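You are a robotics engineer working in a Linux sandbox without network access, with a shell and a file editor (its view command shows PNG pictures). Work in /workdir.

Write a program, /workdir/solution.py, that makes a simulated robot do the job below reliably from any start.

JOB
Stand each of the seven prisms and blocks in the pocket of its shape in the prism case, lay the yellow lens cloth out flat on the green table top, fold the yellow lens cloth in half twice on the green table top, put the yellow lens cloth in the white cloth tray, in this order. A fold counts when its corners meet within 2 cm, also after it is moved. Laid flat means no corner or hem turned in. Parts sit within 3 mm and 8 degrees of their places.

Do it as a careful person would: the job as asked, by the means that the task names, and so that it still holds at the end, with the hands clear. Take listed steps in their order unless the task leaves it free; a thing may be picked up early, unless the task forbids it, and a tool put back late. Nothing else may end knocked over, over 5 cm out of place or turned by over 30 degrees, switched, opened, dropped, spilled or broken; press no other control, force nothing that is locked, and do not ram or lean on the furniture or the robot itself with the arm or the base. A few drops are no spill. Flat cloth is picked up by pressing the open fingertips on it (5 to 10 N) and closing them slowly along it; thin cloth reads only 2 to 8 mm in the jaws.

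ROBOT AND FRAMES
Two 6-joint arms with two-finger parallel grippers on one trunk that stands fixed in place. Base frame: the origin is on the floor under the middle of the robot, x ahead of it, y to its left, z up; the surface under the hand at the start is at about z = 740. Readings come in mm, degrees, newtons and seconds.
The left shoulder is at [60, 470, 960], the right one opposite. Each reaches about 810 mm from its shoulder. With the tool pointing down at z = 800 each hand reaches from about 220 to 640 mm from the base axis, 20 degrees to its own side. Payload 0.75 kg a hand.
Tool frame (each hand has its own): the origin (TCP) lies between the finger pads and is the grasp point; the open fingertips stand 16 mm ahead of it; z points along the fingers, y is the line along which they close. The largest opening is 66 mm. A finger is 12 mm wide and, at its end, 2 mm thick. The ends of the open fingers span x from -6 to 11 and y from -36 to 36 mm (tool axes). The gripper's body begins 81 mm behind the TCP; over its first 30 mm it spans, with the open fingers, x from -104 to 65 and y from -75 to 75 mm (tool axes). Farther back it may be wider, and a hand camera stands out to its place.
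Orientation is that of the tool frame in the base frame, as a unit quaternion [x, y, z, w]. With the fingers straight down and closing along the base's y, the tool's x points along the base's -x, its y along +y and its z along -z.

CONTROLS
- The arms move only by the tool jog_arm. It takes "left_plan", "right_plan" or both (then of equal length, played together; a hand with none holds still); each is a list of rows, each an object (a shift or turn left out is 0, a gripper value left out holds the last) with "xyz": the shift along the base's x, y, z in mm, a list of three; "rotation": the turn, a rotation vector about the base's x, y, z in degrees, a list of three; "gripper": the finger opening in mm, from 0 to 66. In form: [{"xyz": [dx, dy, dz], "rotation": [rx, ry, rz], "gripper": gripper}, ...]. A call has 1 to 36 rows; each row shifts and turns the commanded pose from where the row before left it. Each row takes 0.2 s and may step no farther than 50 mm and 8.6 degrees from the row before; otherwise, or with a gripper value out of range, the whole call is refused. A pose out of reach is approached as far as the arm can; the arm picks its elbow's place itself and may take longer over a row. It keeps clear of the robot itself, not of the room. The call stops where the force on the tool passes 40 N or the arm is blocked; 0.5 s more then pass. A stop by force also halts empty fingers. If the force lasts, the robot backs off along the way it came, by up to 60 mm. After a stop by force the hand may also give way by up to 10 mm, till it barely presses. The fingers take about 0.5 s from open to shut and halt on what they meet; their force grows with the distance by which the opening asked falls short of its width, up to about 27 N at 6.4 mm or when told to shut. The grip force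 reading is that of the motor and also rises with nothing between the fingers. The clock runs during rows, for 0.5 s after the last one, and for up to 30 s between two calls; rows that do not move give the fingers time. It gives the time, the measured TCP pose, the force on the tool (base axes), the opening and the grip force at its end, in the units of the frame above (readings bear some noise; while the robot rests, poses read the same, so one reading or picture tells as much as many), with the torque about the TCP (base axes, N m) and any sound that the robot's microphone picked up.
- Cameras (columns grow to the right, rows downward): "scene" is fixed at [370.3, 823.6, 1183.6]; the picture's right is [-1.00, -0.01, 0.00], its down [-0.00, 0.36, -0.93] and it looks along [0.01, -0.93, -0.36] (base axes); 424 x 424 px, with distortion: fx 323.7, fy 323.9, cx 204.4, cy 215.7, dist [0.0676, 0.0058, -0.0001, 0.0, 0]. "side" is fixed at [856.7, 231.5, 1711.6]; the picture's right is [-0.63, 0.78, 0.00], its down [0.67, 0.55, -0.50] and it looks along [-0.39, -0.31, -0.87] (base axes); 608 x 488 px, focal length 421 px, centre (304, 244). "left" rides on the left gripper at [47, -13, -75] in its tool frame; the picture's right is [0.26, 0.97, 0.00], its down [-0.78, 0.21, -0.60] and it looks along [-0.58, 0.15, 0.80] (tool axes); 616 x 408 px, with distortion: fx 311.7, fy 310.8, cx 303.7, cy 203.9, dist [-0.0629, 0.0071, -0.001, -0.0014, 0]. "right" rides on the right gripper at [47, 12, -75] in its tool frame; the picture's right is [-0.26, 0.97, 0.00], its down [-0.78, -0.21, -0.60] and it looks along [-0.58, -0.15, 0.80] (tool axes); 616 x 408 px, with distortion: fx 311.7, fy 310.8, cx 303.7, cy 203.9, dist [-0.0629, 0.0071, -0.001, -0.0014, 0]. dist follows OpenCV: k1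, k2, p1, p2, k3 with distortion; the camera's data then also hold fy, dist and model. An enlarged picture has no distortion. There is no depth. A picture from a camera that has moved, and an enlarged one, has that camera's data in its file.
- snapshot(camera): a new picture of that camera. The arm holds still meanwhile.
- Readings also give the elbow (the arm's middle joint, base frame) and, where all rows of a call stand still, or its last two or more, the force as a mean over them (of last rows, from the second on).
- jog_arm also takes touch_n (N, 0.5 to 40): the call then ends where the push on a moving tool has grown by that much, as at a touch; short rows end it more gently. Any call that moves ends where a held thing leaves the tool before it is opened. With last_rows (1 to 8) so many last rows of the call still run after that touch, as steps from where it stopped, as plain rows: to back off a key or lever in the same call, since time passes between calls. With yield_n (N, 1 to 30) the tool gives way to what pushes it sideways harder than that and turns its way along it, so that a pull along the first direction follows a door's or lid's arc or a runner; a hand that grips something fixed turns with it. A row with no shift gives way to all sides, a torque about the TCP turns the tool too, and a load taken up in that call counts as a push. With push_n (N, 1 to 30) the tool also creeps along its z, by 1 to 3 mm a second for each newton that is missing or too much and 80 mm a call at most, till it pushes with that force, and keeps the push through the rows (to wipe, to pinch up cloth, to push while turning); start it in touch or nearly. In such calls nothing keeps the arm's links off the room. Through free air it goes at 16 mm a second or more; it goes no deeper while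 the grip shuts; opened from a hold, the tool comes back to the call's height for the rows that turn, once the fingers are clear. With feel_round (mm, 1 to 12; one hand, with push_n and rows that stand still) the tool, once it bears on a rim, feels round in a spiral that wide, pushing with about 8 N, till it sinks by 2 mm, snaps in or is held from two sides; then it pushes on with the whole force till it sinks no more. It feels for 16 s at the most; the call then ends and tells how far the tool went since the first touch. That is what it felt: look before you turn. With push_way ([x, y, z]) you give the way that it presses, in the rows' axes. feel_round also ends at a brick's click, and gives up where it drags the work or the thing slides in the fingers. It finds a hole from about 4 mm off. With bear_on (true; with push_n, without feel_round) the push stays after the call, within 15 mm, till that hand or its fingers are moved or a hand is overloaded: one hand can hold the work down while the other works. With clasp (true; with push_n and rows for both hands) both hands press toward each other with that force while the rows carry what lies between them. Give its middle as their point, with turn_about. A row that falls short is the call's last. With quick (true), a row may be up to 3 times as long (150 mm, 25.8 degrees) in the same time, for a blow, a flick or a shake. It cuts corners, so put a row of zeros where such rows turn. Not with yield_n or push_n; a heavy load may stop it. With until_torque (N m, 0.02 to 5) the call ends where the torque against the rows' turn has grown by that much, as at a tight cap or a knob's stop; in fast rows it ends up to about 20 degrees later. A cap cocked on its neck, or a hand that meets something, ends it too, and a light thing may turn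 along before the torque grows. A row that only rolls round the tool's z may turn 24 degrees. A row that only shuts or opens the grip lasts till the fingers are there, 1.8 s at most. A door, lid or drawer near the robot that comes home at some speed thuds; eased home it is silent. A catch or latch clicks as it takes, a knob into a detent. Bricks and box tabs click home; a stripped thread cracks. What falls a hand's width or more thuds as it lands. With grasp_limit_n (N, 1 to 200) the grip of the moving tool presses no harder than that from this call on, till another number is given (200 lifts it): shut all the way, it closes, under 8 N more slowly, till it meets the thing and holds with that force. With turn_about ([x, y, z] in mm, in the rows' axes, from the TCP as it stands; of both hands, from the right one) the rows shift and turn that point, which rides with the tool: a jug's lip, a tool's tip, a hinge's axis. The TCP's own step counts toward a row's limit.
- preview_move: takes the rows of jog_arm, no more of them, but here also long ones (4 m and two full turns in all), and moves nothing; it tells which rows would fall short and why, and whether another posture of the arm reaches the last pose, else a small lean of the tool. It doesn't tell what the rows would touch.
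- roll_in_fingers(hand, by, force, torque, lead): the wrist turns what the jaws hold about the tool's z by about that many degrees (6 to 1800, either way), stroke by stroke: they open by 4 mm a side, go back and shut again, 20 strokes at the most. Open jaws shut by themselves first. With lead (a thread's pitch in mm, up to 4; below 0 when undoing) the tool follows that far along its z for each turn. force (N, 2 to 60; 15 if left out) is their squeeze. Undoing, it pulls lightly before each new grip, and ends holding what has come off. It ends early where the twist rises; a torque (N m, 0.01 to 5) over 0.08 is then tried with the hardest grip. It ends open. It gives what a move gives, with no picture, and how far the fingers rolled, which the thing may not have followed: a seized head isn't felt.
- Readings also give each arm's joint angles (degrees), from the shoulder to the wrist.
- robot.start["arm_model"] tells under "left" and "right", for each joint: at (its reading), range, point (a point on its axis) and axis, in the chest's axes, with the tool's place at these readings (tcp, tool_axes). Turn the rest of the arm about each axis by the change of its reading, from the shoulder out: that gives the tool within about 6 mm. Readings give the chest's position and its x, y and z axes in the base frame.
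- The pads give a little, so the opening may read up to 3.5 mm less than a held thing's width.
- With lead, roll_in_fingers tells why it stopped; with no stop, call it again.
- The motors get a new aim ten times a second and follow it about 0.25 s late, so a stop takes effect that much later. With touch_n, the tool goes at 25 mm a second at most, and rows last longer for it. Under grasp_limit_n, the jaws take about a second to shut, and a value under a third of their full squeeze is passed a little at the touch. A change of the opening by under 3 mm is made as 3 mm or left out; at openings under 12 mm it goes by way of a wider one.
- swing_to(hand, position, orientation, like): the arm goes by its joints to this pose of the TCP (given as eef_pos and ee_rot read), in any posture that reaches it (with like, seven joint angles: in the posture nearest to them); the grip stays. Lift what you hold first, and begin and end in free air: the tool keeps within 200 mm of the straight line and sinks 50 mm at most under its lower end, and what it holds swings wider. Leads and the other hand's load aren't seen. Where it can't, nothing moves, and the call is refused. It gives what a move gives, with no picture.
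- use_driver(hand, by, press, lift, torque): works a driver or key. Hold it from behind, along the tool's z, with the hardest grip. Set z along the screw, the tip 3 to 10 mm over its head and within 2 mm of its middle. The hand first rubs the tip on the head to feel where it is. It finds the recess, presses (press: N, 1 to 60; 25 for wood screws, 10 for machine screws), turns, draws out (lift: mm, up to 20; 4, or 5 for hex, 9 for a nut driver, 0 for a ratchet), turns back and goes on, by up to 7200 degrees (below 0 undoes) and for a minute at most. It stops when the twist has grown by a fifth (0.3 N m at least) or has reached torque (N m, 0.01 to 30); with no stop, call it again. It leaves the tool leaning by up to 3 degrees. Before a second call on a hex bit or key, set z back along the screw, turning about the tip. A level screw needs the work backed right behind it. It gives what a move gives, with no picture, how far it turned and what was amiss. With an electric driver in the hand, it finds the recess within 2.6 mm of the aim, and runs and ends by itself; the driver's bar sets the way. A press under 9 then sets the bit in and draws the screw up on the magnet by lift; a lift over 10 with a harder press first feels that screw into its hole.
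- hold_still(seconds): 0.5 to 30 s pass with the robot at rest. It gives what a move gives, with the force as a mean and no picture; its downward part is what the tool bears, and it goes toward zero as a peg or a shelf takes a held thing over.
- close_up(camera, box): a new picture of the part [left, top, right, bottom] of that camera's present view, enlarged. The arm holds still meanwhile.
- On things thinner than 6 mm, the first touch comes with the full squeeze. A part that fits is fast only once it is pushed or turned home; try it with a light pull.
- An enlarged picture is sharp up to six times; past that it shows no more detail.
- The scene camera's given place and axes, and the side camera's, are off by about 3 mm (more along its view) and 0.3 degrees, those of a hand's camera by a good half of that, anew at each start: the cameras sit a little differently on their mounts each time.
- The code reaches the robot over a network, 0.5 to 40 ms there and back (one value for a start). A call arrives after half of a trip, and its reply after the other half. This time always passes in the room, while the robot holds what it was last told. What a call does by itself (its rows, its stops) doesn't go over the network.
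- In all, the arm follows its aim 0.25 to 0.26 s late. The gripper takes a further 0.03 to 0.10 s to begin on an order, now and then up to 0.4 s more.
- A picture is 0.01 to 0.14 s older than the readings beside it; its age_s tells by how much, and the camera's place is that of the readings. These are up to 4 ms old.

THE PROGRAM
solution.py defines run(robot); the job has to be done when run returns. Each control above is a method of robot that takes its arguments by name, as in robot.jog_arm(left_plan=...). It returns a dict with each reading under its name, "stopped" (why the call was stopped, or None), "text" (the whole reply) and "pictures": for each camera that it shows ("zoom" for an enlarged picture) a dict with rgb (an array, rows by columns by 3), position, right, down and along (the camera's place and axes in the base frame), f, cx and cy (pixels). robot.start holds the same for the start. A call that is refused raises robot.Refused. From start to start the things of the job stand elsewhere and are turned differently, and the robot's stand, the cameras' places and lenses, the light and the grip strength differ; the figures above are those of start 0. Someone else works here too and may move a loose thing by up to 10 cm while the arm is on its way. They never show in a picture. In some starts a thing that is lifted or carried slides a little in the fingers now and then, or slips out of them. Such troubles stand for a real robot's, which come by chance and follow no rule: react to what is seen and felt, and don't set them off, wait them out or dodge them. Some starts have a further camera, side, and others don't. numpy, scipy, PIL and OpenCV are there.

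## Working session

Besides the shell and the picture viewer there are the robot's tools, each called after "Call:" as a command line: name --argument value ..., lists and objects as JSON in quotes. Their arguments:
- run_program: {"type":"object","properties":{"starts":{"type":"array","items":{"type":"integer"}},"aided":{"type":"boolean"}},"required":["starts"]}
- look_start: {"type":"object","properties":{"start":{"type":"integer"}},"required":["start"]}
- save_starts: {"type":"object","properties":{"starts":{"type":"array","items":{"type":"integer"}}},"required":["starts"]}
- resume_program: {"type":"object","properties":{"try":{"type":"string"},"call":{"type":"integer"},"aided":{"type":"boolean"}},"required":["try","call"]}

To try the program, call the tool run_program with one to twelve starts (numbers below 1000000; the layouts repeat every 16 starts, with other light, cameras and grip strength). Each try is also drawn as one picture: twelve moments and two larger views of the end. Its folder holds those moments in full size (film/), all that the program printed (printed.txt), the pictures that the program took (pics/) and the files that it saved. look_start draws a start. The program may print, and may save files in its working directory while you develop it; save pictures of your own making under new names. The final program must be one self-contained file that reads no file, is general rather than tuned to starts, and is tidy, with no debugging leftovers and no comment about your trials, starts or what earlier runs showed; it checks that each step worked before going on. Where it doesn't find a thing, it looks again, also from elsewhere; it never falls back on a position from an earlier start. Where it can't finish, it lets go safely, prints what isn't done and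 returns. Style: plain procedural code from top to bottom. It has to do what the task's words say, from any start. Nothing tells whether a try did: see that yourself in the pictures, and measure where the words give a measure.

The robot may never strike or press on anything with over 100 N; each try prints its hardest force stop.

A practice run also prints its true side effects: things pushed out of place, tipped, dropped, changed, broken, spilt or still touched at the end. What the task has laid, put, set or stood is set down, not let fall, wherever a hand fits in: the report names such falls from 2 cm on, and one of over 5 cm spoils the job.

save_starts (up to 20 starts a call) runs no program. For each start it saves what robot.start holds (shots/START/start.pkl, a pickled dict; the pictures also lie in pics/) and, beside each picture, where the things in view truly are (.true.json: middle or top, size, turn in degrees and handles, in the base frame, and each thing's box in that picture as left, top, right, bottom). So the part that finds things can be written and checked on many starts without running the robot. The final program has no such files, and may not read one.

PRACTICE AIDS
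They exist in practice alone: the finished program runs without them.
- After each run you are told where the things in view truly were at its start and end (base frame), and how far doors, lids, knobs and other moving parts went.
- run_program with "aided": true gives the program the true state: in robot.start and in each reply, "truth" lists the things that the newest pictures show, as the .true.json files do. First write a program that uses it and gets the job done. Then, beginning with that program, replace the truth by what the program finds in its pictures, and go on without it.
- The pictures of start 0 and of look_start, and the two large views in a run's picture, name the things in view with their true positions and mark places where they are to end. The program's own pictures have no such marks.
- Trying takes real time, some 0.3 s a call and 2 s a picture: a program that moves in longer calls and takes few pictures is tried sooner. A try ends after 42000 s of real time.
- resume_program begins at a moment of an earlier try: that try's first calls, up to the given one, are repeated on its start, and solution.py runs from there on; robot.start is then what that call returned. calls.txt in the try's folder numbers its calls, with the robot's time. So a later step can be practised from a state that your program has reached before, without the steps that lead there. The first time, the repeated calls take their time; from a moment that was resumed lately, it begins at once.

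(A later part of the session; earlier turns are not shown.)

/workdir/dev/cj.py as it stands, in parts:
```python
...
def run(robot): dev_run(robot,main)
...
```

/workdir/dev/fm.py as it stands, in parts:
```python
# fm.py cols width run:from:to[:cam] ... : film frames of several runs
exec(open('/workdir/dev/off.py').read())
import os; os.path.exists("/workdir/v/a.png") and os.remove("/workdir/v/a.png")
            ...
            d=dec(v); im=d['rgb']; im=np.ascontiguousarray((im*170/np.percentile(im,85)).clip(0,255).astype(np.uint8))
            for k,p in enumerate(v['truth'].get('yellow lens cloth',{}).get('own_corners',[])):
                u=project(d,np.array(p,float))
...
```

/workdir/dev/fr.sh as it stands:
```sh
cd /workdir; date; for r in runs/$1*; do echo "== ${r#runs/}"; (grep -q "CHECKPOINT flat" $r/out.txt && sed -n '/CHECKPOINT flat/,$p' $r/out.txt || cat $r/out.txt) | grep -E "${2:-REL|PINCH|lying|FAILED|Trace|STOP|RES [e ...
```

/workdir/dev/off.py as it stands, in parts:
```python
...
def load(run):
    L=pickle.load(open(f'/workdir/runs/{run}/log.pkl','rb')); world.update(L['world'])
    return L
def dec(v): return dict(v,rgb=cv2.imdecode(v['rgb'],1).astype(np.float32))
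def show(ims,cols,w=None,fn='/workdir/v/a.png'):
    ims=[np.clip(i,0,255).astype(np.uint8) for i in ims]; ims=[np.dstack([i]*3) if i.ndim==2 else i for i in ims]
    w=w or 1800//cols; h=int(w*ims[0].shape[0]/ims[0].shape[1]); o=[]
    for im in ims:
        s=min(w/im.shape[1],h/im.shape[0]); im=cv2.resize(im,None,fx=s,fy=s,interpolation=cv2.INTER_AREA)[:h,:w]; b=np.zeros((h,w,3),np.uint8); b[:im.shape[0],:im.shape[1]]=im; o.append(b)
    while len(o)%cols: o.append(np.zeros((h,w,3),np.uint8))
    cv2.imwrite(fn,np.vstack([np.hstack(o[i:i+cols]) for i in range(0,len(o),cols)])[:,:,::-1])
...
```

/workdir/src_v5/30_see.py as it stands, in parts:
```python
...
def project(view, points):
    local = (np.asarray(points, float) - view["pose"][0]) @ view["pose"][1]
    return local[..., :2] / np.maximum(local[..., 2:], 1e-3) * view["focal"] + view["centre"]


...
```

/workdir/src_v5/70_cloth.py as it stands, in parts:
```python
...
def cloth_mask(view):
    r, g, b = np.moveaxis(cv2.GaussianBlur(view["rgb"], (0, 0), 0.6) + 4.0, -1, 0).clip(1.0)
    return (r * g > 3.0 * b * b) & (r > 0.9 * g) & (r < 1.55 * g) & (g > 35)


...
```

```bash
cd /workdir && dev/fr.sh 103 "REL (seen|landed|let go|trod)|PINCH . (corner|double)|CHECKPOINT packet" | awk '/^==/{p=1} /CHECKPOINT/{p=0} p' | tr '\n' '~' | sed -E 's/~[0-9]+ (Pr)/ \1/g' | tr '~' '\n' | cut -d' ' -f2- | cut -c1-130
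```

```text
103_start32
Plc9 1.8 touch [26 -7] pin [25 -9] Prc9 1.8 touch [26 4] pin [22 6]
seen |l 1:+5 -3 z7 |r 0:-5 +10 z7
landed |l 1:-12 +12 z6 2:+30 +8 z3 |r 0:-8 +9 z8 3:+23 +2 z11
let go |l 1:-26 +8 z6 2:-9 +10 z1 |r 0:-3 -3 z7 3:+41 +23 z15
trod |l 1:-24 +14 z6 2:-11 +14 z3 |r 0:-5 +4 z7 3:+42 +33 z11
Pld13 3 touch [34 -8] pin [36 -12] Prd13 2.1 touch [35 4] pin [39 3]
seen |l 3:+53 -6 z7 |r 1:-5 +6 z6 2:+8 +7 z4
landed |l 3:+43 +14 z0 |r 0:+35 +3 z4 1:-23 -7 z8 2:-12 -3 z4
let go |l 3:+29 +11 z1 |r 0:+4 -4 z18 1:-24 -18 z6 2:-11 -16 z2
trod |l 3:+29 +5 z1 |r 0:-5 -4 z9 1:-18 -18 z6 2:-8 -17 z2
103_start33
Plc9 1.7 touch [26 -1] pin [24 -3] Prc9 1.7 touch [26 3] pin [25 4]
seen |l 0:+0 -10 z0 |r 1:+4 -4 z3
landed |l 0:-4 -7 z0 3:+29 -5 z7 |r 1:+2 -4 z3 2:+33 -7 z5
let go |l 0:-4 -7 z0 3:+21 -7 z9 |r 1:+1 -3 z3 2:+18 -3 z16
trod |l 0:-5 -3 z0 3:+0 -5 z9 |r 1:+1 -8 z0 2:+1 -9 z6
Pld13 2 touch [35 -4] pin [41 -3] Prd13 2.3 touch [34 2] pin [40 4]
seen |l |r 0:+4 -3 z0 3:+11 -3 z9
landed |l |r 0:-3 -2 z0 1:+37 -4 z12 2:+26 -5 z28 3:+3 -3 z9
let go |l |r 0:-2 -10 z0 1:+30 -6 z11 2:+4 -8 z6 3:+3 -12 z6
trod |l |r 0:-9 -12 z0 1:+5 -5 z14 2:-2 -9 z7 3:-1 -14 z8
103_start34
Plc9 1.5 touch [27 -2] pin [29 -7] Prc9 1.8 touch [26 3] pin [21 5]
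103_start35
Plc9 2 touch [27 -3] pin [31 -4] Prc9 1.8 touch [26 4] pin [26 3]
seen |l 2:-1 -1 z5 |r 1:-4 +1 z10
landed |l 2:-1 +6 z9 3:+24 -1 z12 |r 0:+14 +7 z24 1:-6 +0 z14
let go |l 2:-6 +4 z3 3:+8 -5 z9 |r 0:+0 +6 z7 1:-10 +0 z8
trod |l 2:-6 +9 z3 3:-5 +0 z7 |r 0:-7 -3 z5 1:-17 -7 z2
Pld13 2.2 touch [34 -1] pin [41 -4] Prd13 2.1 touch [37 4] pin [38 5]
seen |l |r 2:-4 +6 z3 3:-1 -4 z7
landed |l |r 0:+25 -6 z26 1:+43 -3 z7 2:-10 +17 z2 3:-11 +7 z7
let go |l |r 0:+4 -18 z6 1:+26 +5 z22 2:-10 +14 z3 3:-10 +4 z7
trod |l |r 0:-8 -15 z5 1:-10 +9 z12 2:-12 +14 z4 3:-9 +3 z0
103_start36
Plc9 1.9 touch [27 -8] pin [32 -9] Prc9 1.6 touch [26 2] pin [31 1]
seen |l 2:-3 -6 z3 |r 3:-1 -2 z15
landed |l 1:+22 +10 z4 2:-14 +16 z6 |r 0:+19 -11 z19 3:-2 -2 z15
let go |l 1:+22 +3 z14 2:-17 +13 z3 |r 0:+4 -6 z3 3:-3 -2 z15
trod |l 1:-6 -3 z16 2:-18 +7 z2 |r 0:-2 +3 z6 3:-8 -2 z9
Pld13 1.9 touch [36 -5] pin [40 -7] Prd13 1.9 touch [33 3] pin [32 5]
seen |l |r 1:+12 -10 z15 2:-3 -4 z1
landed |l |r 0:+21 -1 z23 1:+11 -4 z16 2:-6 +0 z3 3:+24 -3 z20
let go |l |r 0:+3 -15 z9 1:+5 -19 z8 2:-5 -15 z0 3:+11 -9 z6
trod |l |r 0:-15 -24 z6 1:-13 -28 z6 2:-21 -21 z0 3:-12 -13 z2
103_start37
Plc9 1.7 touch [25 -7] pin [29 -7] Prc9 1.9 touch [27 2] pin [32 2]
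seen |l 3:-8 +5 z0 |r 2:-9 -9 z2
landed |l 0:+18 +7 z6 3:-7 +7 z0 |r 1:+20 -8 z11 2:-18 -17 z1
let go |l 0:-5 +8 z2 3:-7 +7 z0 |r 1:+6 -10 z10 2:-17 -16 z1
trod |l 0:-8 +10 z2 3:-11 +7 z0 |r 1:-9 -13 z9 2:-21 -18 z2
Pld13 0 touch [35 -5] pin [37 -9] Prd13 2.1 touch [35 4] pin [41 5]
Pld14 2.1 touch [36 -3] pin [41 -8]
seen |l |r 0:-8 -9 z1 3:-10 -12 z0
landed |l |r 0:-16 -19 z2 1:+32 -16 z12 2:+26 -5 z19 3:-18 -21 z0
let go |l |r 0:-12 -31 z2 1:+17 -21 z14 2:+13 -14 z4 3:-16 -32 z0
trod |l |r 0:-33 -36 z1 1:-14 -25 z16 2:-12 -21 z5 3:-35 -37 z0
103_start38 Prc9 2.1 touch [18 -14] pin [9 -17]
Plc9 2.7 touch [23 8] pin [19 -3] Prc9 0 touch [22 -6] pin [12 -9] Prc14 1.8 touch [33 -2] pin [24 -5]
Plc9 2.1 touch [22 8] pin [15 6] Prc9 1.8 touch [27 -1] pin [30 -3]
Plc9 2.7 touch [25 5] pin [18 12] Prc9 3 touch [27 2] pin [29 2] Prc9 3.9 touch [25 3] pin [31 5]
Plc9 1.8 touch [24 -5] pin [26 -4] Prc9 1.8 touch [15 -16] pin [3 -11]
Plc9 1.8 touch [26 8] pin [25 13] Prc9 1.8 touch [27 -1] pin [21 -7]
Plc9 2.4 touch [26 -8] pin [25 0] Prc9 1.5 touch [28 -5] pin [32 0]
Plc9 1.8 touch [25 1] pin [24 2] Prc9 2.4 touch [19 -15] pin [12 -14]
Plc9 1.8 touch [26 5] pin [31 6] Prc9 7.5 touch [24 -7] pin [25 -0]
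103_start39
Plc9 1.7 touch [26 -9] pin [31 -11] Prc9 1.7 touch [27 3] pin [30 2]
seen |l 0:+0 -2 z0 |r 3:+4 +4 z7
landed |l 0:-13 +16 z0 1:+19 -2 z22 |r 2:+26 +14 z24 3:+2 +2 z7
let go |l 0:-15 +12 z0 1:+2 +1 z1 |r 2:+2 +6 z5 3:+1 +3 z6
trod |l 0:-16 +11 z0 1:-4 +4 z1 |r 2:+0 -2 z3 3:-4 -1 z4
Pld13 2.2 touch [35 -4] pin [41 -6] Prd13 2.5 touch [34 3] pin [34 6]
seen |l |r 0:+0 +1 z0 1:+15 -4 z1
landed |l |r 0:-7 -2 z0 1:+7 -8 z1 2:+24 +0 z33 3:+35 +2 z17
let go |l |r 0:-5 -14 z0 1:+9 -20 z1 2:+4 -11 z6 3:+29 -8 z14
trod |l |r 0:-20 -23 z0 1:-6 -30 z1 2:-13 -19 z2 3:-3 -13 z7
103_start40
Plc9 1.8 touch [24 -3] pin [24 -2] Prc9 1.5 touch [25 6] pin [30 5]
seen |l 2:-1 -5 z4 |r 1:-2 -1 z0
landed |l 2:-1 -6 z4 3:+24 -3 z4 |r 0:+21 -1 z26 1:-4 -2 z0
let go |l 2:-9 -7 z4 3:+14 -9 z9 |r 0:-2 +0 z10 1:-4 -1 z0
trod |l 2:-4 -10 z3 3:+4 -13 z9 |r 0:-1 +1 z7 1:-2 -3 z0
Pld13 2 touch [34 -5] pin [40 -7] Prd13 2.2 touch [34 4] pin [32 2]
seen |l |r 2:-1 -1 z4 3:+8 -3 z9
landed |l |r 0:+32 +0 z21 1:+38 -4 z12 2:-6 +9 z3 3:+3 +5 z11
let go |l |r 0:+3 -15 z6 1:+25 -12 z16 2:-4 -1 z3 3:+4 -5 z9
trod |l |r 0:-17 -25 z6 1:-4 -13 z14 2:-16 -11 z4 3:-12 -13 z6
103_start41
Plc9 1.6 touch [26 -3] pin [32 -5] Prc9 1.6 touch [25 3] pin [30 1]
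seen |l 0:-1 +1 z1 |r 3:-3 +2 z0
landed |l 0:-11 +15 z2 1:+27 +3 z2 |r 2:+18 +1 z17 3:-4 +5 z0
let go |l 0:-16 +13 z3 1:+15 -4 z8 |r 2:+10 -1 z4 3:-3 +4 z0
trod |l 0:-16 +14 z3 1:+2 -2 z8 |r 2:-1 -5 z2 3:-5 -4 z0
Pld13 2 touch [32 -9] pin [38 -10] Prd13 2.1 touch [35 4] pin [41 3]
seen |l |r 0:-3 +1 z3 1:+17 -15 z8
landed |l |r 0:-6 +18 z1 1:+9 -2 z9 2:+31 +10 z16 3:+38 +0 z6
let go |l |r 0:-4 +10 z2 1:+9 -13 z8 2:+10 -18 z5 3:+35 -14 z12
trod |l |r 0:-1 +11 z1 1:+12 -12 z7 2:+13 -18 z5 3:+33 -17 z12
103_start46
Plc9 1.8 touch [26 -8] pin [31 -8] Prc9 1.6 touch [27 2] pin [30 0]
seen |l 2:+1 -5 z5 |r 1:+1 +7 z13
landed |l 2:-15 +17 z4 3:+27 +5 z6 |r 0:+22 -11 z15 1:+1 +8 z15
let go |l 2:-17 +15 z5 3:+11 +8 z14 |r 0:+13 -2 z16 1:+1 +9 z14
trod |l 2:-17 +12 z3 3:+1 +17 z11 |r 0:+1 -1 z6 1:-2 +5 z6
Pld13 2 touch [34 -3] pin [40 -5] Prd13 2 touch [35 4] pin [39 3]
seen |l |r 2:-3 +0 z2 3:+16 +7 z11
landed |l |r 0:+27 +0 z21 1:+35 -2 z7 2:-13 -9 z3 3:+6 -3 z11
let go |l |r 0:+3 +0 z4 1:+23 +0 z10 2:-14 -6 z2 3:+3 +0 z11
trod |l |r 0:-4 -9 z2 1:-4 -8 z10 2:-18 -12 z1 3:-14 -7 z6
103_start47
Plc9 1.5 touch [23 -6] pin [26 -8] Prc9 1.9 touch [26 4] pin [25 4]
seen |l 1:+0 +3 z0 |r 2:-12 +0 z0
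landed |l 0:+20 +8 z16 1:-15 +24 z0 |r 2:-28 -16 z0 3:+23 -2 z3
let go |l 0:-10 +0 z6 1:-32 +19 z0 |r 2:-20 -21 z0 3:+20 -20 z12
trod |l 0:-25 +19 z1 1:-28 +17 z0 |r 2:-19 -16 z0 3:-4 -25 z13
Pld13 2.2 touch [36 -4] pin [37 -9] Prd13 2.2 touch [35 3] pin [32 3]
seen |l |r 0:-4 +0 z1 1:-8 +1 z0
landed |l |r 0:-10 -6 z3 1:-11 +0 z0 2:+32 +0 z5 3:+19 +7 z25
let go |l |r 0:-8 -12 z2 1:-9 -7 z0 2:+17 -4 z15 3:+3 +2 z1
trod |l |r 0:-20 -16 z0 1:-16 -11 z0 2:-9 -7 z10 3:-10 -3 z1
```

```bash
cd /workdir && cat > dev/tips.py <<'E'
# tips.py cols w run:ckpt[:tag[:cam]] : crop round the cloth's corners in the first such view after a checkpoint
exec(open('/workdir/dev/off.py').read())
ims=[]
for arg in sys.argv[3:]:
    run,a,*r=arg.split(':'); L=load(run); tag=(r+['hover'])[0]; cam=(r[1:]+['r'])[0]
    if not a.isdigit():
        if a not in L['ckpt']: continue
        a=L['ckpt'][a][0]
    for v in L['views']:
        if v['n']>=int(a) and str(v['tag']).endswith(tag) and v['camera'][0]==cam:
            d=dec(v); T=np.array(v['truth']['yellow lens cloth']['own_corners'],float); k=np.linalg.norm(T-d['pose'][0],axis=1).argmin()
            T=T[np.linalg.norm(T-T[k],axis=1)<60]; c=project(d,T.mean(0)); s=d['focal']/np.linalg.norm(T.mean(0)-d['pose'][0])*55; z=200/s
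            M=np.array([[z,0,200-z*c[0]],[0,z,200-z*c[1]]]); im=cv2.warpAffine(d['rgb'],M,(400,400),flags=cv2.INTER_CUBIC); im=np.ascontiguousarray((im*200/np.percentile(im,90)).clip(0,255).astype(np.uint8))
            for p in T: u=M@np.r_[project(d,p),1]; cv2.circle(im,(int(u[0]),int(u[1])),2,(255,0,0),-1)
            cv2.putText(im,'%s %d'%(run.split('start')[1],v['n']),(3,24),0,.8,(255,0,255),2); ims.append(im); break
show(ims,int(sys.argv[1]),int(sys.argv[2]))
E
python3 dev/tips.py 4 380 $(for s in 33 35 36 37 39 40 41 46 47; do echo 103_start$s:packet; done) $(for s in 35 37 47; do echo 103_start$s:brought2; done)
```

```text
(no output)
```

View /workdir/v/a.png

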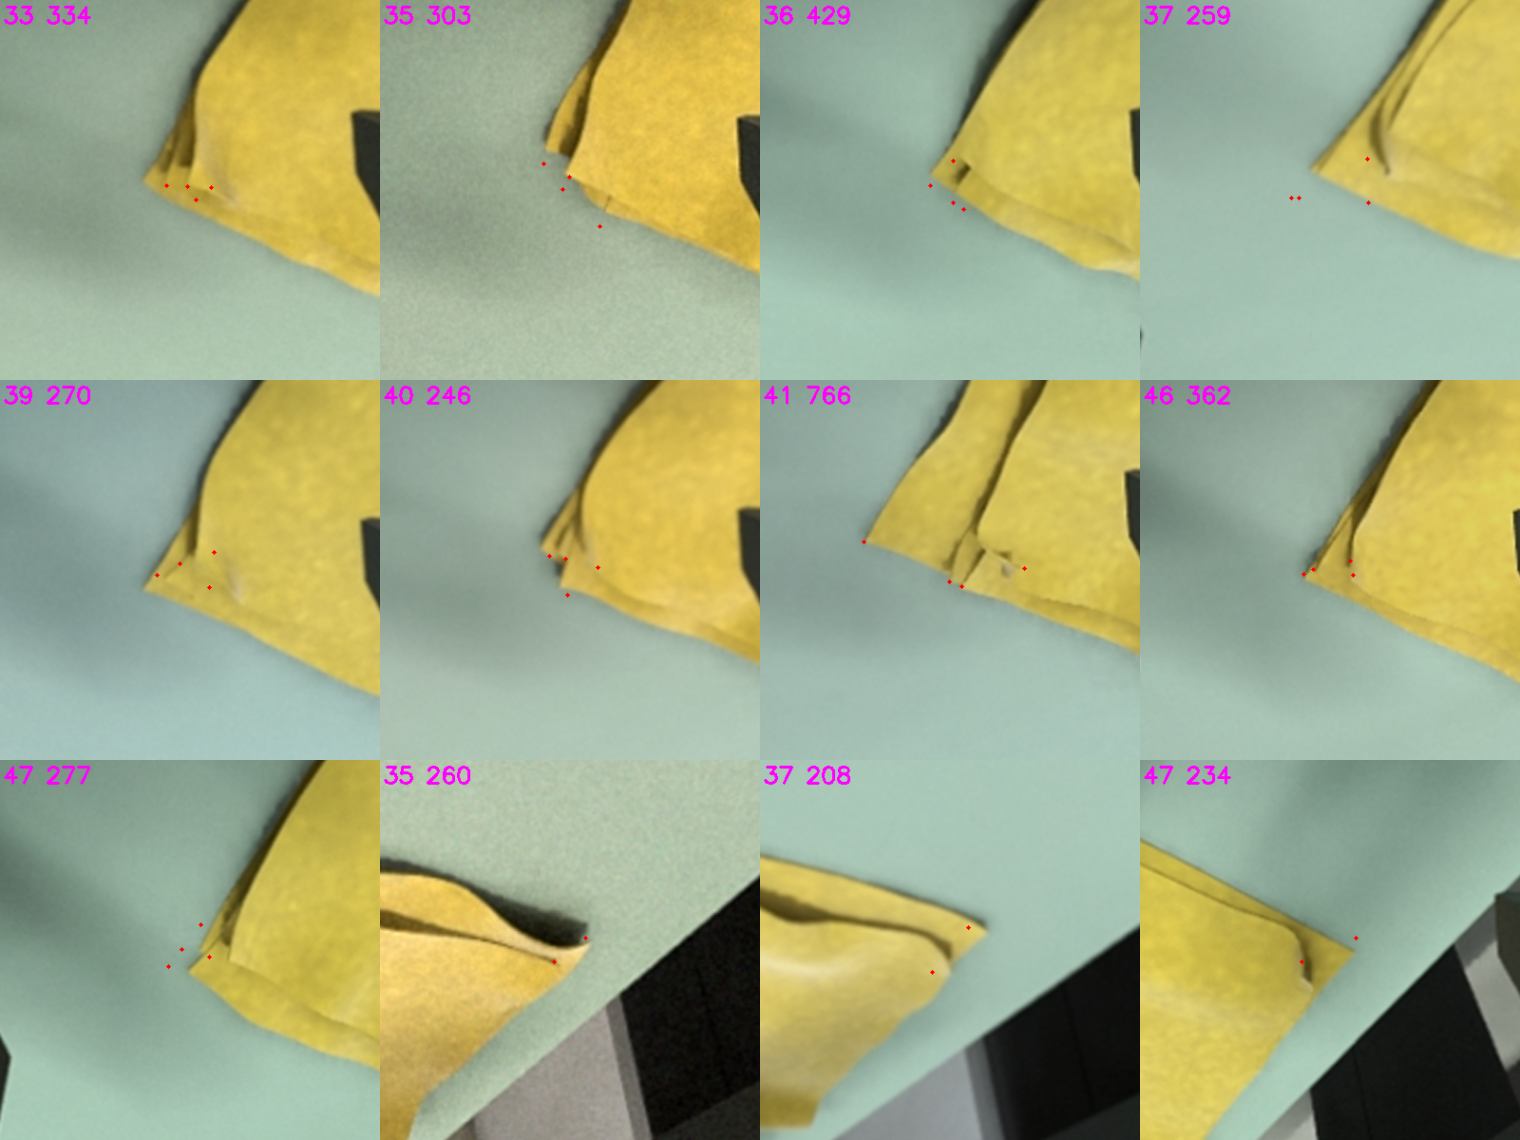

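```bash
cd /workdir && for s in 38 41; do echo == $s; sed -n '1,/CHECKPOINT flat/p' runs/103_start$s/out.txt | grep -E "SEE|CHOSE|FLATTEN|STATE|STOP|NO " | sed -E "s/^\[([0-9]+) [0-9]+s\] +/\1 /; s/\(\[\[.*//; s/'//g; s/\.0+\b//g; s/ +/ /g" | awk '{ if ($2=="SEE") printf "\n%s a%s", $1, $4; else {$1=""; printf "%s", $0} }' | sed -E 's/STATE [0-9.]+ //; s/FLATTEN/F/; s/CHOSE/C/; s/left/l/; s/right/r/; s/\[([01]) ([01]) ([01]) ([01])\]/\1\2\3\4/g; s/ \| /|/g' | cut -c1-170 | head -60; done
```

```text
== 38

51 a0.17 C {r: ([685, -428], 4)}
65 a0.30 C {l: ([304, 6], 72), r: ([552, -137], 5)}
93 a0.28 C {l: ([378, 82], 50), r: ([291, -149], 6)}
114 a0.42 C {l: ([409, 29], 9), r: ([584, -140], 3)}
120 a0.43 C {l: ([580, 187], 14), r: ([408, 33], 34)}
126 a0.42 C {l: ([410, 93], 69), r: ([582, -139], 30)}
132 a0.42 C {l: ([579, 186], 38)}
147 a0.25 C {l: ([420, 61], 9), r: ([467, -89], 13)}
153 a0.25 C {l: ([424, 59], 32), r: ([468, -90], 36)}
159 a0.25 C {r: ([294, -168], 39)}
174 a0.20 C {r: ([435, -61], 9)}
189 a0.39 C {l: ([377, -14], 9), r: ([602, -93], 17)}
214 a0.35 C {l: ([489, 155], 13), r: ([551, -138], 7)}
242 a0.27 C {l: ([559, 184], 6), r: ([476, -74], 6)}
260 a0.68 C {l: ([399, 127], 50), r: ([548, -70], 9)}
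282 a0.83 t22|d70 z 3 s22 b25|d13 z19 s10 b17|d18 z11 s16 b25|d69 z 1 s37 b43 [259 285 282 285] [476 24] -13 C {l: ([388, 185], 56), r: ([317, -64], 9)}
== 41

58 a0.16 C {r: ([618, -158], 18)} STOPPED jog_arm stopped in row 6 (right hand): the held thing l the tool; the commanded pose is now the measured one
74 a0.17 C {r: ([605, -167], 6)}
89 a0.29 C {l: ([348, -41], 10), r: ([571, -143], 9)}
106 a0.40 C {l: ([290, 93], 6), r: ([515, -26], 6)}
133 a0.64 C {l: ([580, 179], 42), r: ([568, -88], 9)}
160 a0.67 C {l: ([616, 118], 14), r: ([562, -156], 9)}
181 a0.65 C {l: ([544, 110], 10), r: ([352, -68], 9)}
201 a0.62 C {l: ([299, 136], 8), r: ([535, -18], 9)}
225 a0.75 C {l: ([410, 183], 24), r: ([329, -63], 8)} STOPPED jog_arm stopped in row 3 (left hand): the held thing left the tool; the commanded pose is now the measured o
247 a0.38 C {l: ([324, 161], 3), r: ([424, -66], 50)} STOPPED jog_arm stopped in row 2 (left hand): the held thing left the tool; the commanded pose is now the measured o
265 a0.61 C {l: ([551, 50], 9), r: ([426, -205], 10)}
285 a0.84 t18|d12 z 1 s 7 b 2|d10 z 3 s-3 b 1|d43 z 5 s18 b48|d 5 z 2 s 6 b 1 [274 270 278 287] [442 10] -3 F 1111 0000 [(0, 3), (1, 2)]
299 a0.86 t19|d13 z 1 s10 b21|d14 z 1 s-4 b 4|d41 z 2 s18 b29|d 6 z 3 s 4 b 3 [276 275 282 283] [434 0] -1 F 1111 0000 [(0, 3)]
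313 a0.86 t18|d17 z 1 s 9 b18|d15 z 1 s-2 b 3|d40 z 2 s18 b31|d 3 z 4 s 3 b 2 [277 275 279 286] [435 1] -2 F 1111 0000 [] NO SLIDE [435.22 0.82 740. ] [312. 0. 740.] [-65
330 a0.88 t17|d18 z 1 s 7 b19|d13 z 2 s-3 b 5|d 4 z 1 s 4 b 5|d 1 z 4 s 5 b 1 [278 273 287 291] [430 1] 1 F 1011 0100 [(1, 2)]
344 a0.87 t18|d15 z 1 s 8 b20|d15 z 2 s-4 b 0|d 4 z 1 s 2 b 1|d 2 z 4 s 6 b 5 [273 274 288 285] [431 0] 1 F 1111 0100 []
361 a0.85 t17|d 2 z 4 s 6 b 3|d22 z 1 s12 b21|d 7 z 2 s 3 b 4|d 8 z 1 s 3 b 6 [292 286 276 260] [421 2] 5 F 1111 0010 []
378 a0.88 t18|d 0 z 4 s 8 b 5|d13 z 1 s11 b16|d14 z 1 s-4 b 1|d 7 z 1 s 4 b 5 [296 280 271 282] [430 -5] -1 F 1101 0110 [(1, 2)]
392 a0.87 t19|d 1 z 4 s 6 b 0|d19 z 1 s12 b21|d17 z 2 s-8 b 4|d 7 z 1 s 4 b 1 [294 276 270 281] [433 -3] -2 F 1111 0110 []
409 a0.88 t19|d 7 z 1 s 7 b 3|d 6 z 4 s 6 b 8|d18 z 1 s12 b20|d15 z 1 s-4 b 1 [287 298 277 265] [421 0] 1 F 1111 0011 [] NO SLIDE [421.32 -0.05 740. ] [312. 0. 740.] [-65
426 a0.87 t20|d 4 z 1 s 8 b 5|d 8 z 5 s 9 b 6|d10 z 1 s11 b16|d34 z 1 s-13 b 7 [294 304 260 261] [424 -1] 1
429 a0.86 t20|d 6 z 1 s 6 b 2|d 8 z 5 s 8 b 5|d10 z 1 s11 b15|d28 z 1 s-12 b 4 [291 303 265 256] [425 -2] 1 C {l: ([567, 120], 22), r: ([583, -121], 10)}
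451 a0.83 t19|d 9 z 1 s 5 b16|d 8 z 4 s 8 b 5|d13 z 1 s 5 b18|d 6 z11 s-5 b 0 [286 279 264 269] [437 0] 1 F 1111 0000 [(0, 3), (1, 2)]
465 a0.85 t16|d 9 z 1 s 5 b16|d 6 z 3 s 5 b 3|d 6 z 1 s 1 b 3|d 5 z11 s-5 b 0 [284 285 270 270] [437 0] 1 F 1111 0000 [(0, 3)]
479 a0.84 t16|d 8 z 1 s 6 b10|d 5 z 3 s 4 b 1|d 3 z 1 s 2 b 1|d18 z 8 s-9 b 1 [285 285 270 259] [435 -1] 1 F 1111 0000 [] NO SLIDE [434.92 -1.24 740. ] [312. 0. 740.] [-6
496 a0.89 t16|d 9 z 1 s 3 b 8|d 5 z 4 s 6 b 1|d 3 z 1 s 5 b 2|d21 z 7 s-10 b-1 [287 300 271 270] [428 0] 1 F 1111 0100 [(1, 2)]
510 a0.87 t16|d 8 z 1 s 3 b11|d 7 z 3 s 7 b 3|d 4 z 1 s 6 b 5|d17 z 7 s-8 b 2 [284 297 273 264] [431 1] 1 F 1111 0100 []
527 a0.87 t16|d19 z 8 s-6 b 2|d 7 z 1 s 0 b 7|d 5 z 3 s 7 b 1|d 3 z 1 s 9 b13 [269 286 298 266] [419 2] 4 F 1111 0010 []
544 a0.88 t16|d22 z 9 s-9 b 0|d 2 z 1 s 2 b 3|d 4 z 3 s 7 b 1|d 1 z 1 s 6 b14 [273 293 297 263] [430 0] -1 F 1111 0110 [(1, 2)]
558 a0.88 t16|d21 z 9 s-11 b 1|d 5 z 1 s 5 b 5|d 3 z 3 s 7 b 0|d 1 z 1 s 6 b10 [273 295 295 264] [430 2] -1 F 1111 0110 []
574 a0.87 t16|d 3 z 1 s10 b12|d21 z 9 s-9 b 1|d 5 z 1 s 5 b 6|d 1 z 3 s 7 b 0 [269 272 289 291] [425 4] 2 F 1111 0011 [] NO SLIDE [424.69 4.09 740. ] [312. 0. 740.] [-65.
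591 a0.89 t16|d 1 z 1 s 9 b10|d22 z 8 s-9 b 3|d 5 z 1 s 5 b 7|d 0 z 3 s 6 b 0 [271 274 292 294] [429 0] 0 F 0101 0111 [(1, 2)]
604 a0.87 t16|d 2 z 1 s 8 b12|d19 z 7 s-8 b 1|d 4 z 1 s 4 b 1|d 3 z 3 s 7 b 0 [270 272 290 290] [431 1] 0 F 1111 0111 []
621 a0.86 t16|d 2 z 3 s 8 b 0|d 6 z 1 s 5 b 5|d10 z 7 s 0 b 4|d 6 z 1 s 2 b 7 [294 284 276 263] [421 0] 4 F 1010 1011 []
624 a0.86 t16|d 2 z 3 s 7 b 0|d 5 z 1 s 7 b10|d10 z 7 s 0 b 1|d 6 z 1 s 3 b 7 [292 282 277 263] [422 0] 4 C {l: ([278, 125], 31), r: ([294, -157], 5)}
642 a0.87 t16|d 1 z 3 s 7 b 1|d16 z 1 s 9 b11|d13 z10 s-7 b 0|d 8 z 1 s 3 b 6 [289 278 269 280] [431 8] 3 F 0101 0000 [(0, 3), (1, 2)]
655 a0.87 t17|d 4 z 3 s10 b-2|d 5 z 1 s 2 b 0|d13 z 6 s-6 b 0|d 9 z 1 s 3 b 7 [289 276 269 285] [431 8] 4 F 0101 0000 [(0, 3)]
669 a0.87 t16|d 2 z 2 s10 b 2|d 6 z 1 s 7 b 5|d15 z 6 s-8 b 0|d 7 z 1 s 4 b 5 [293 277 271 277] [431 7] 3 F 0000 0000 []
```

```bash
cd /workdir && python3 dev/fm.py 4 440 103_start38:110:120:lr:watch,hover 103_start38:145:153:lr:watch,hover 103_start41:342:344:r:watch 103_start41:427:429:r:watch 103_start41:508:510:r:watch 103_start41:602:604:r:watch 2>&1 | tail -3
```

```text
(no output)
```

View /workdir/v/a.png

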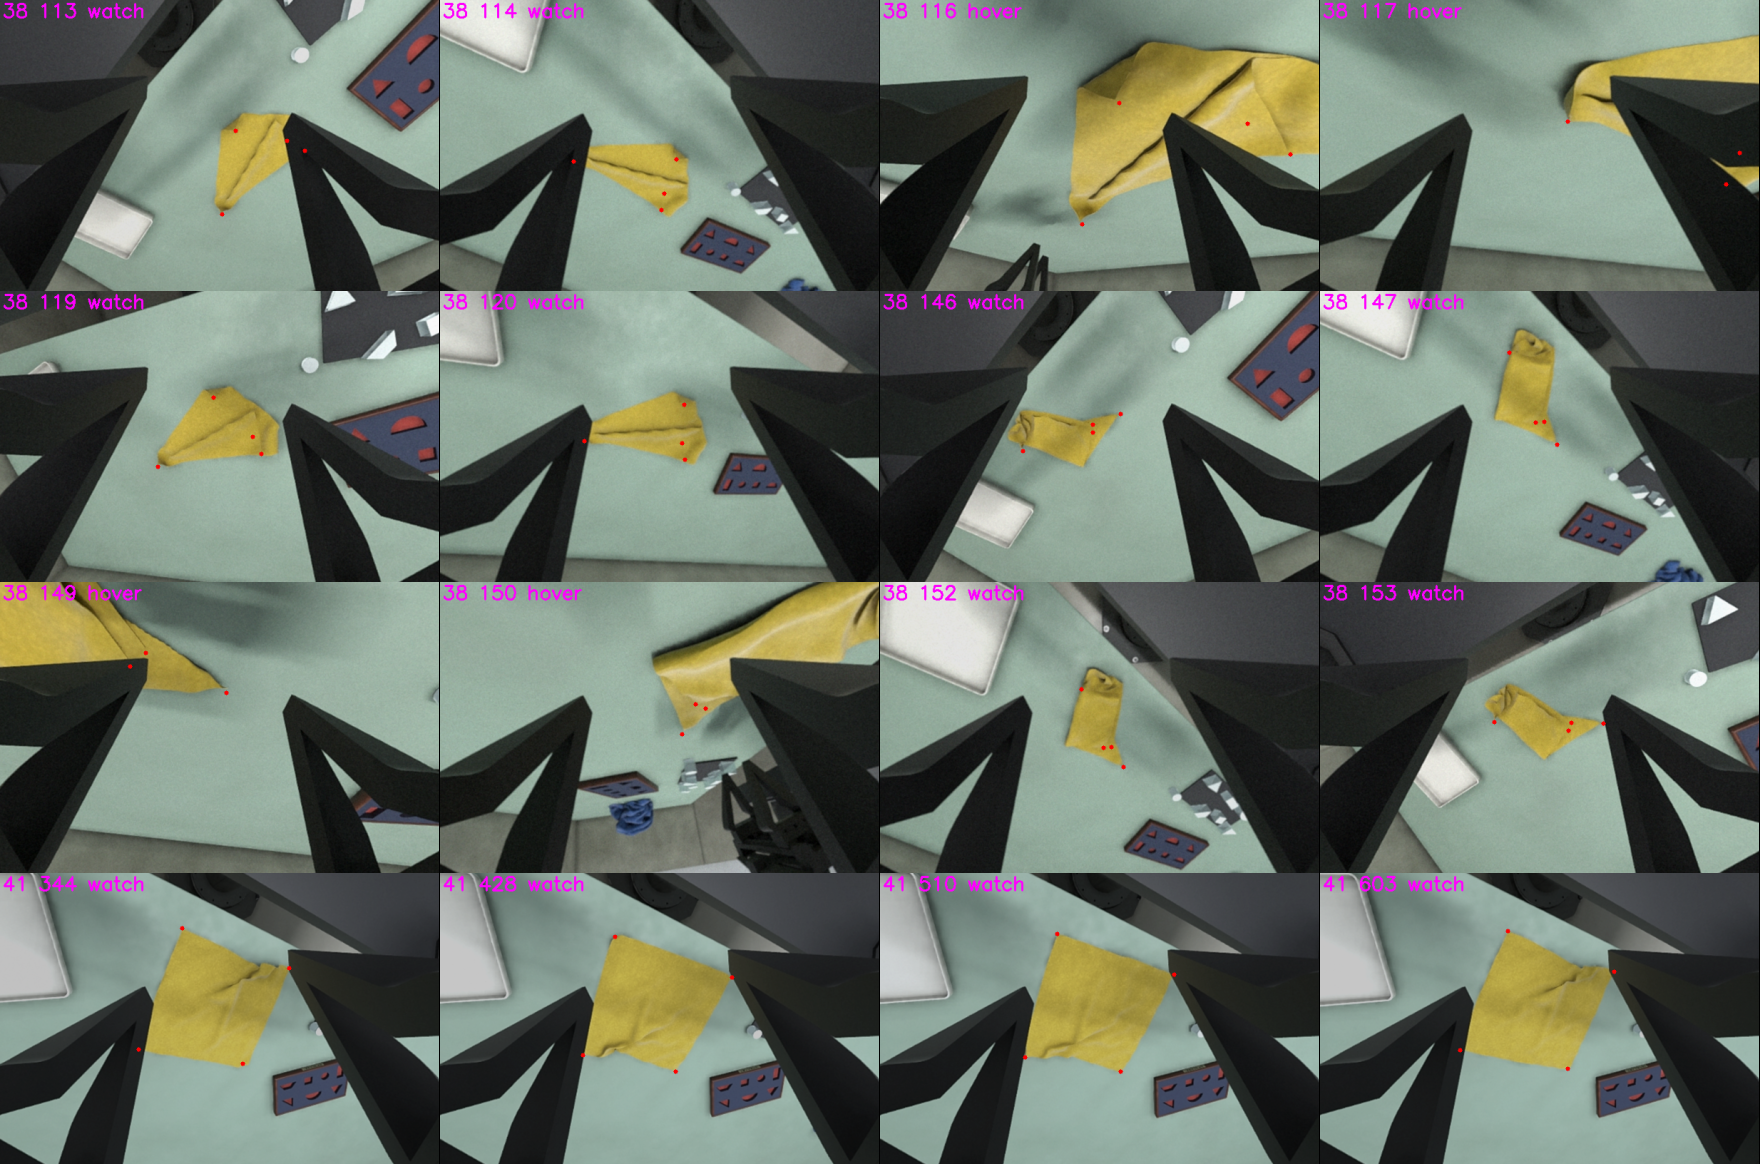

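```bash
cd /workdir && cat > /tmp/a.py <<'E'
exec(open('/workdir/dev/off.py').read())
L=load('103_start38'); ims=[]
for v in L['views']:
    if v['n'] in (116,117,122,123,149,150):
        d=dec(v); m=cloth_mask(d); im=d['rgb'].copy(); im[m]=im[m]*0.4+[150,0,150]; ims.append(im)
show(ims,3,500)
E
python3 /tmp/a.py; grep -E " inspect" runs/103_start38/out.txt | grep None | cut -c1-200
```

```text
[117 218s]  inspect {'l': ([409.0, 29.0], None, -56, 15, 3), 'r': ([584.0, -140.0], None, 48, 15, 6)}
[123 224s]  inspect {'l': ([580.0, 187.0], None, -60, 15, 4), 'r': ([408.0, 33.0], None, 62, 15, 7)}
[129 230s]  inspect {'l': ([410.0, 93.0], None, 22, 15, 6), 'r': ([582.0, -139.0], None, 45, 15, 3)}
[150 269s]  inspect {'l': ([420.0, 61.0], None, -6, 15, 1), 'r': ([467.0, -89.0], None, 102, 30, 12)}
[156 276s]  inspect {'l': ([424.0, 59.0], None, -16, 15, 1), 'r': ([468.0, -90.0], None, 100, 30, 11)}
```

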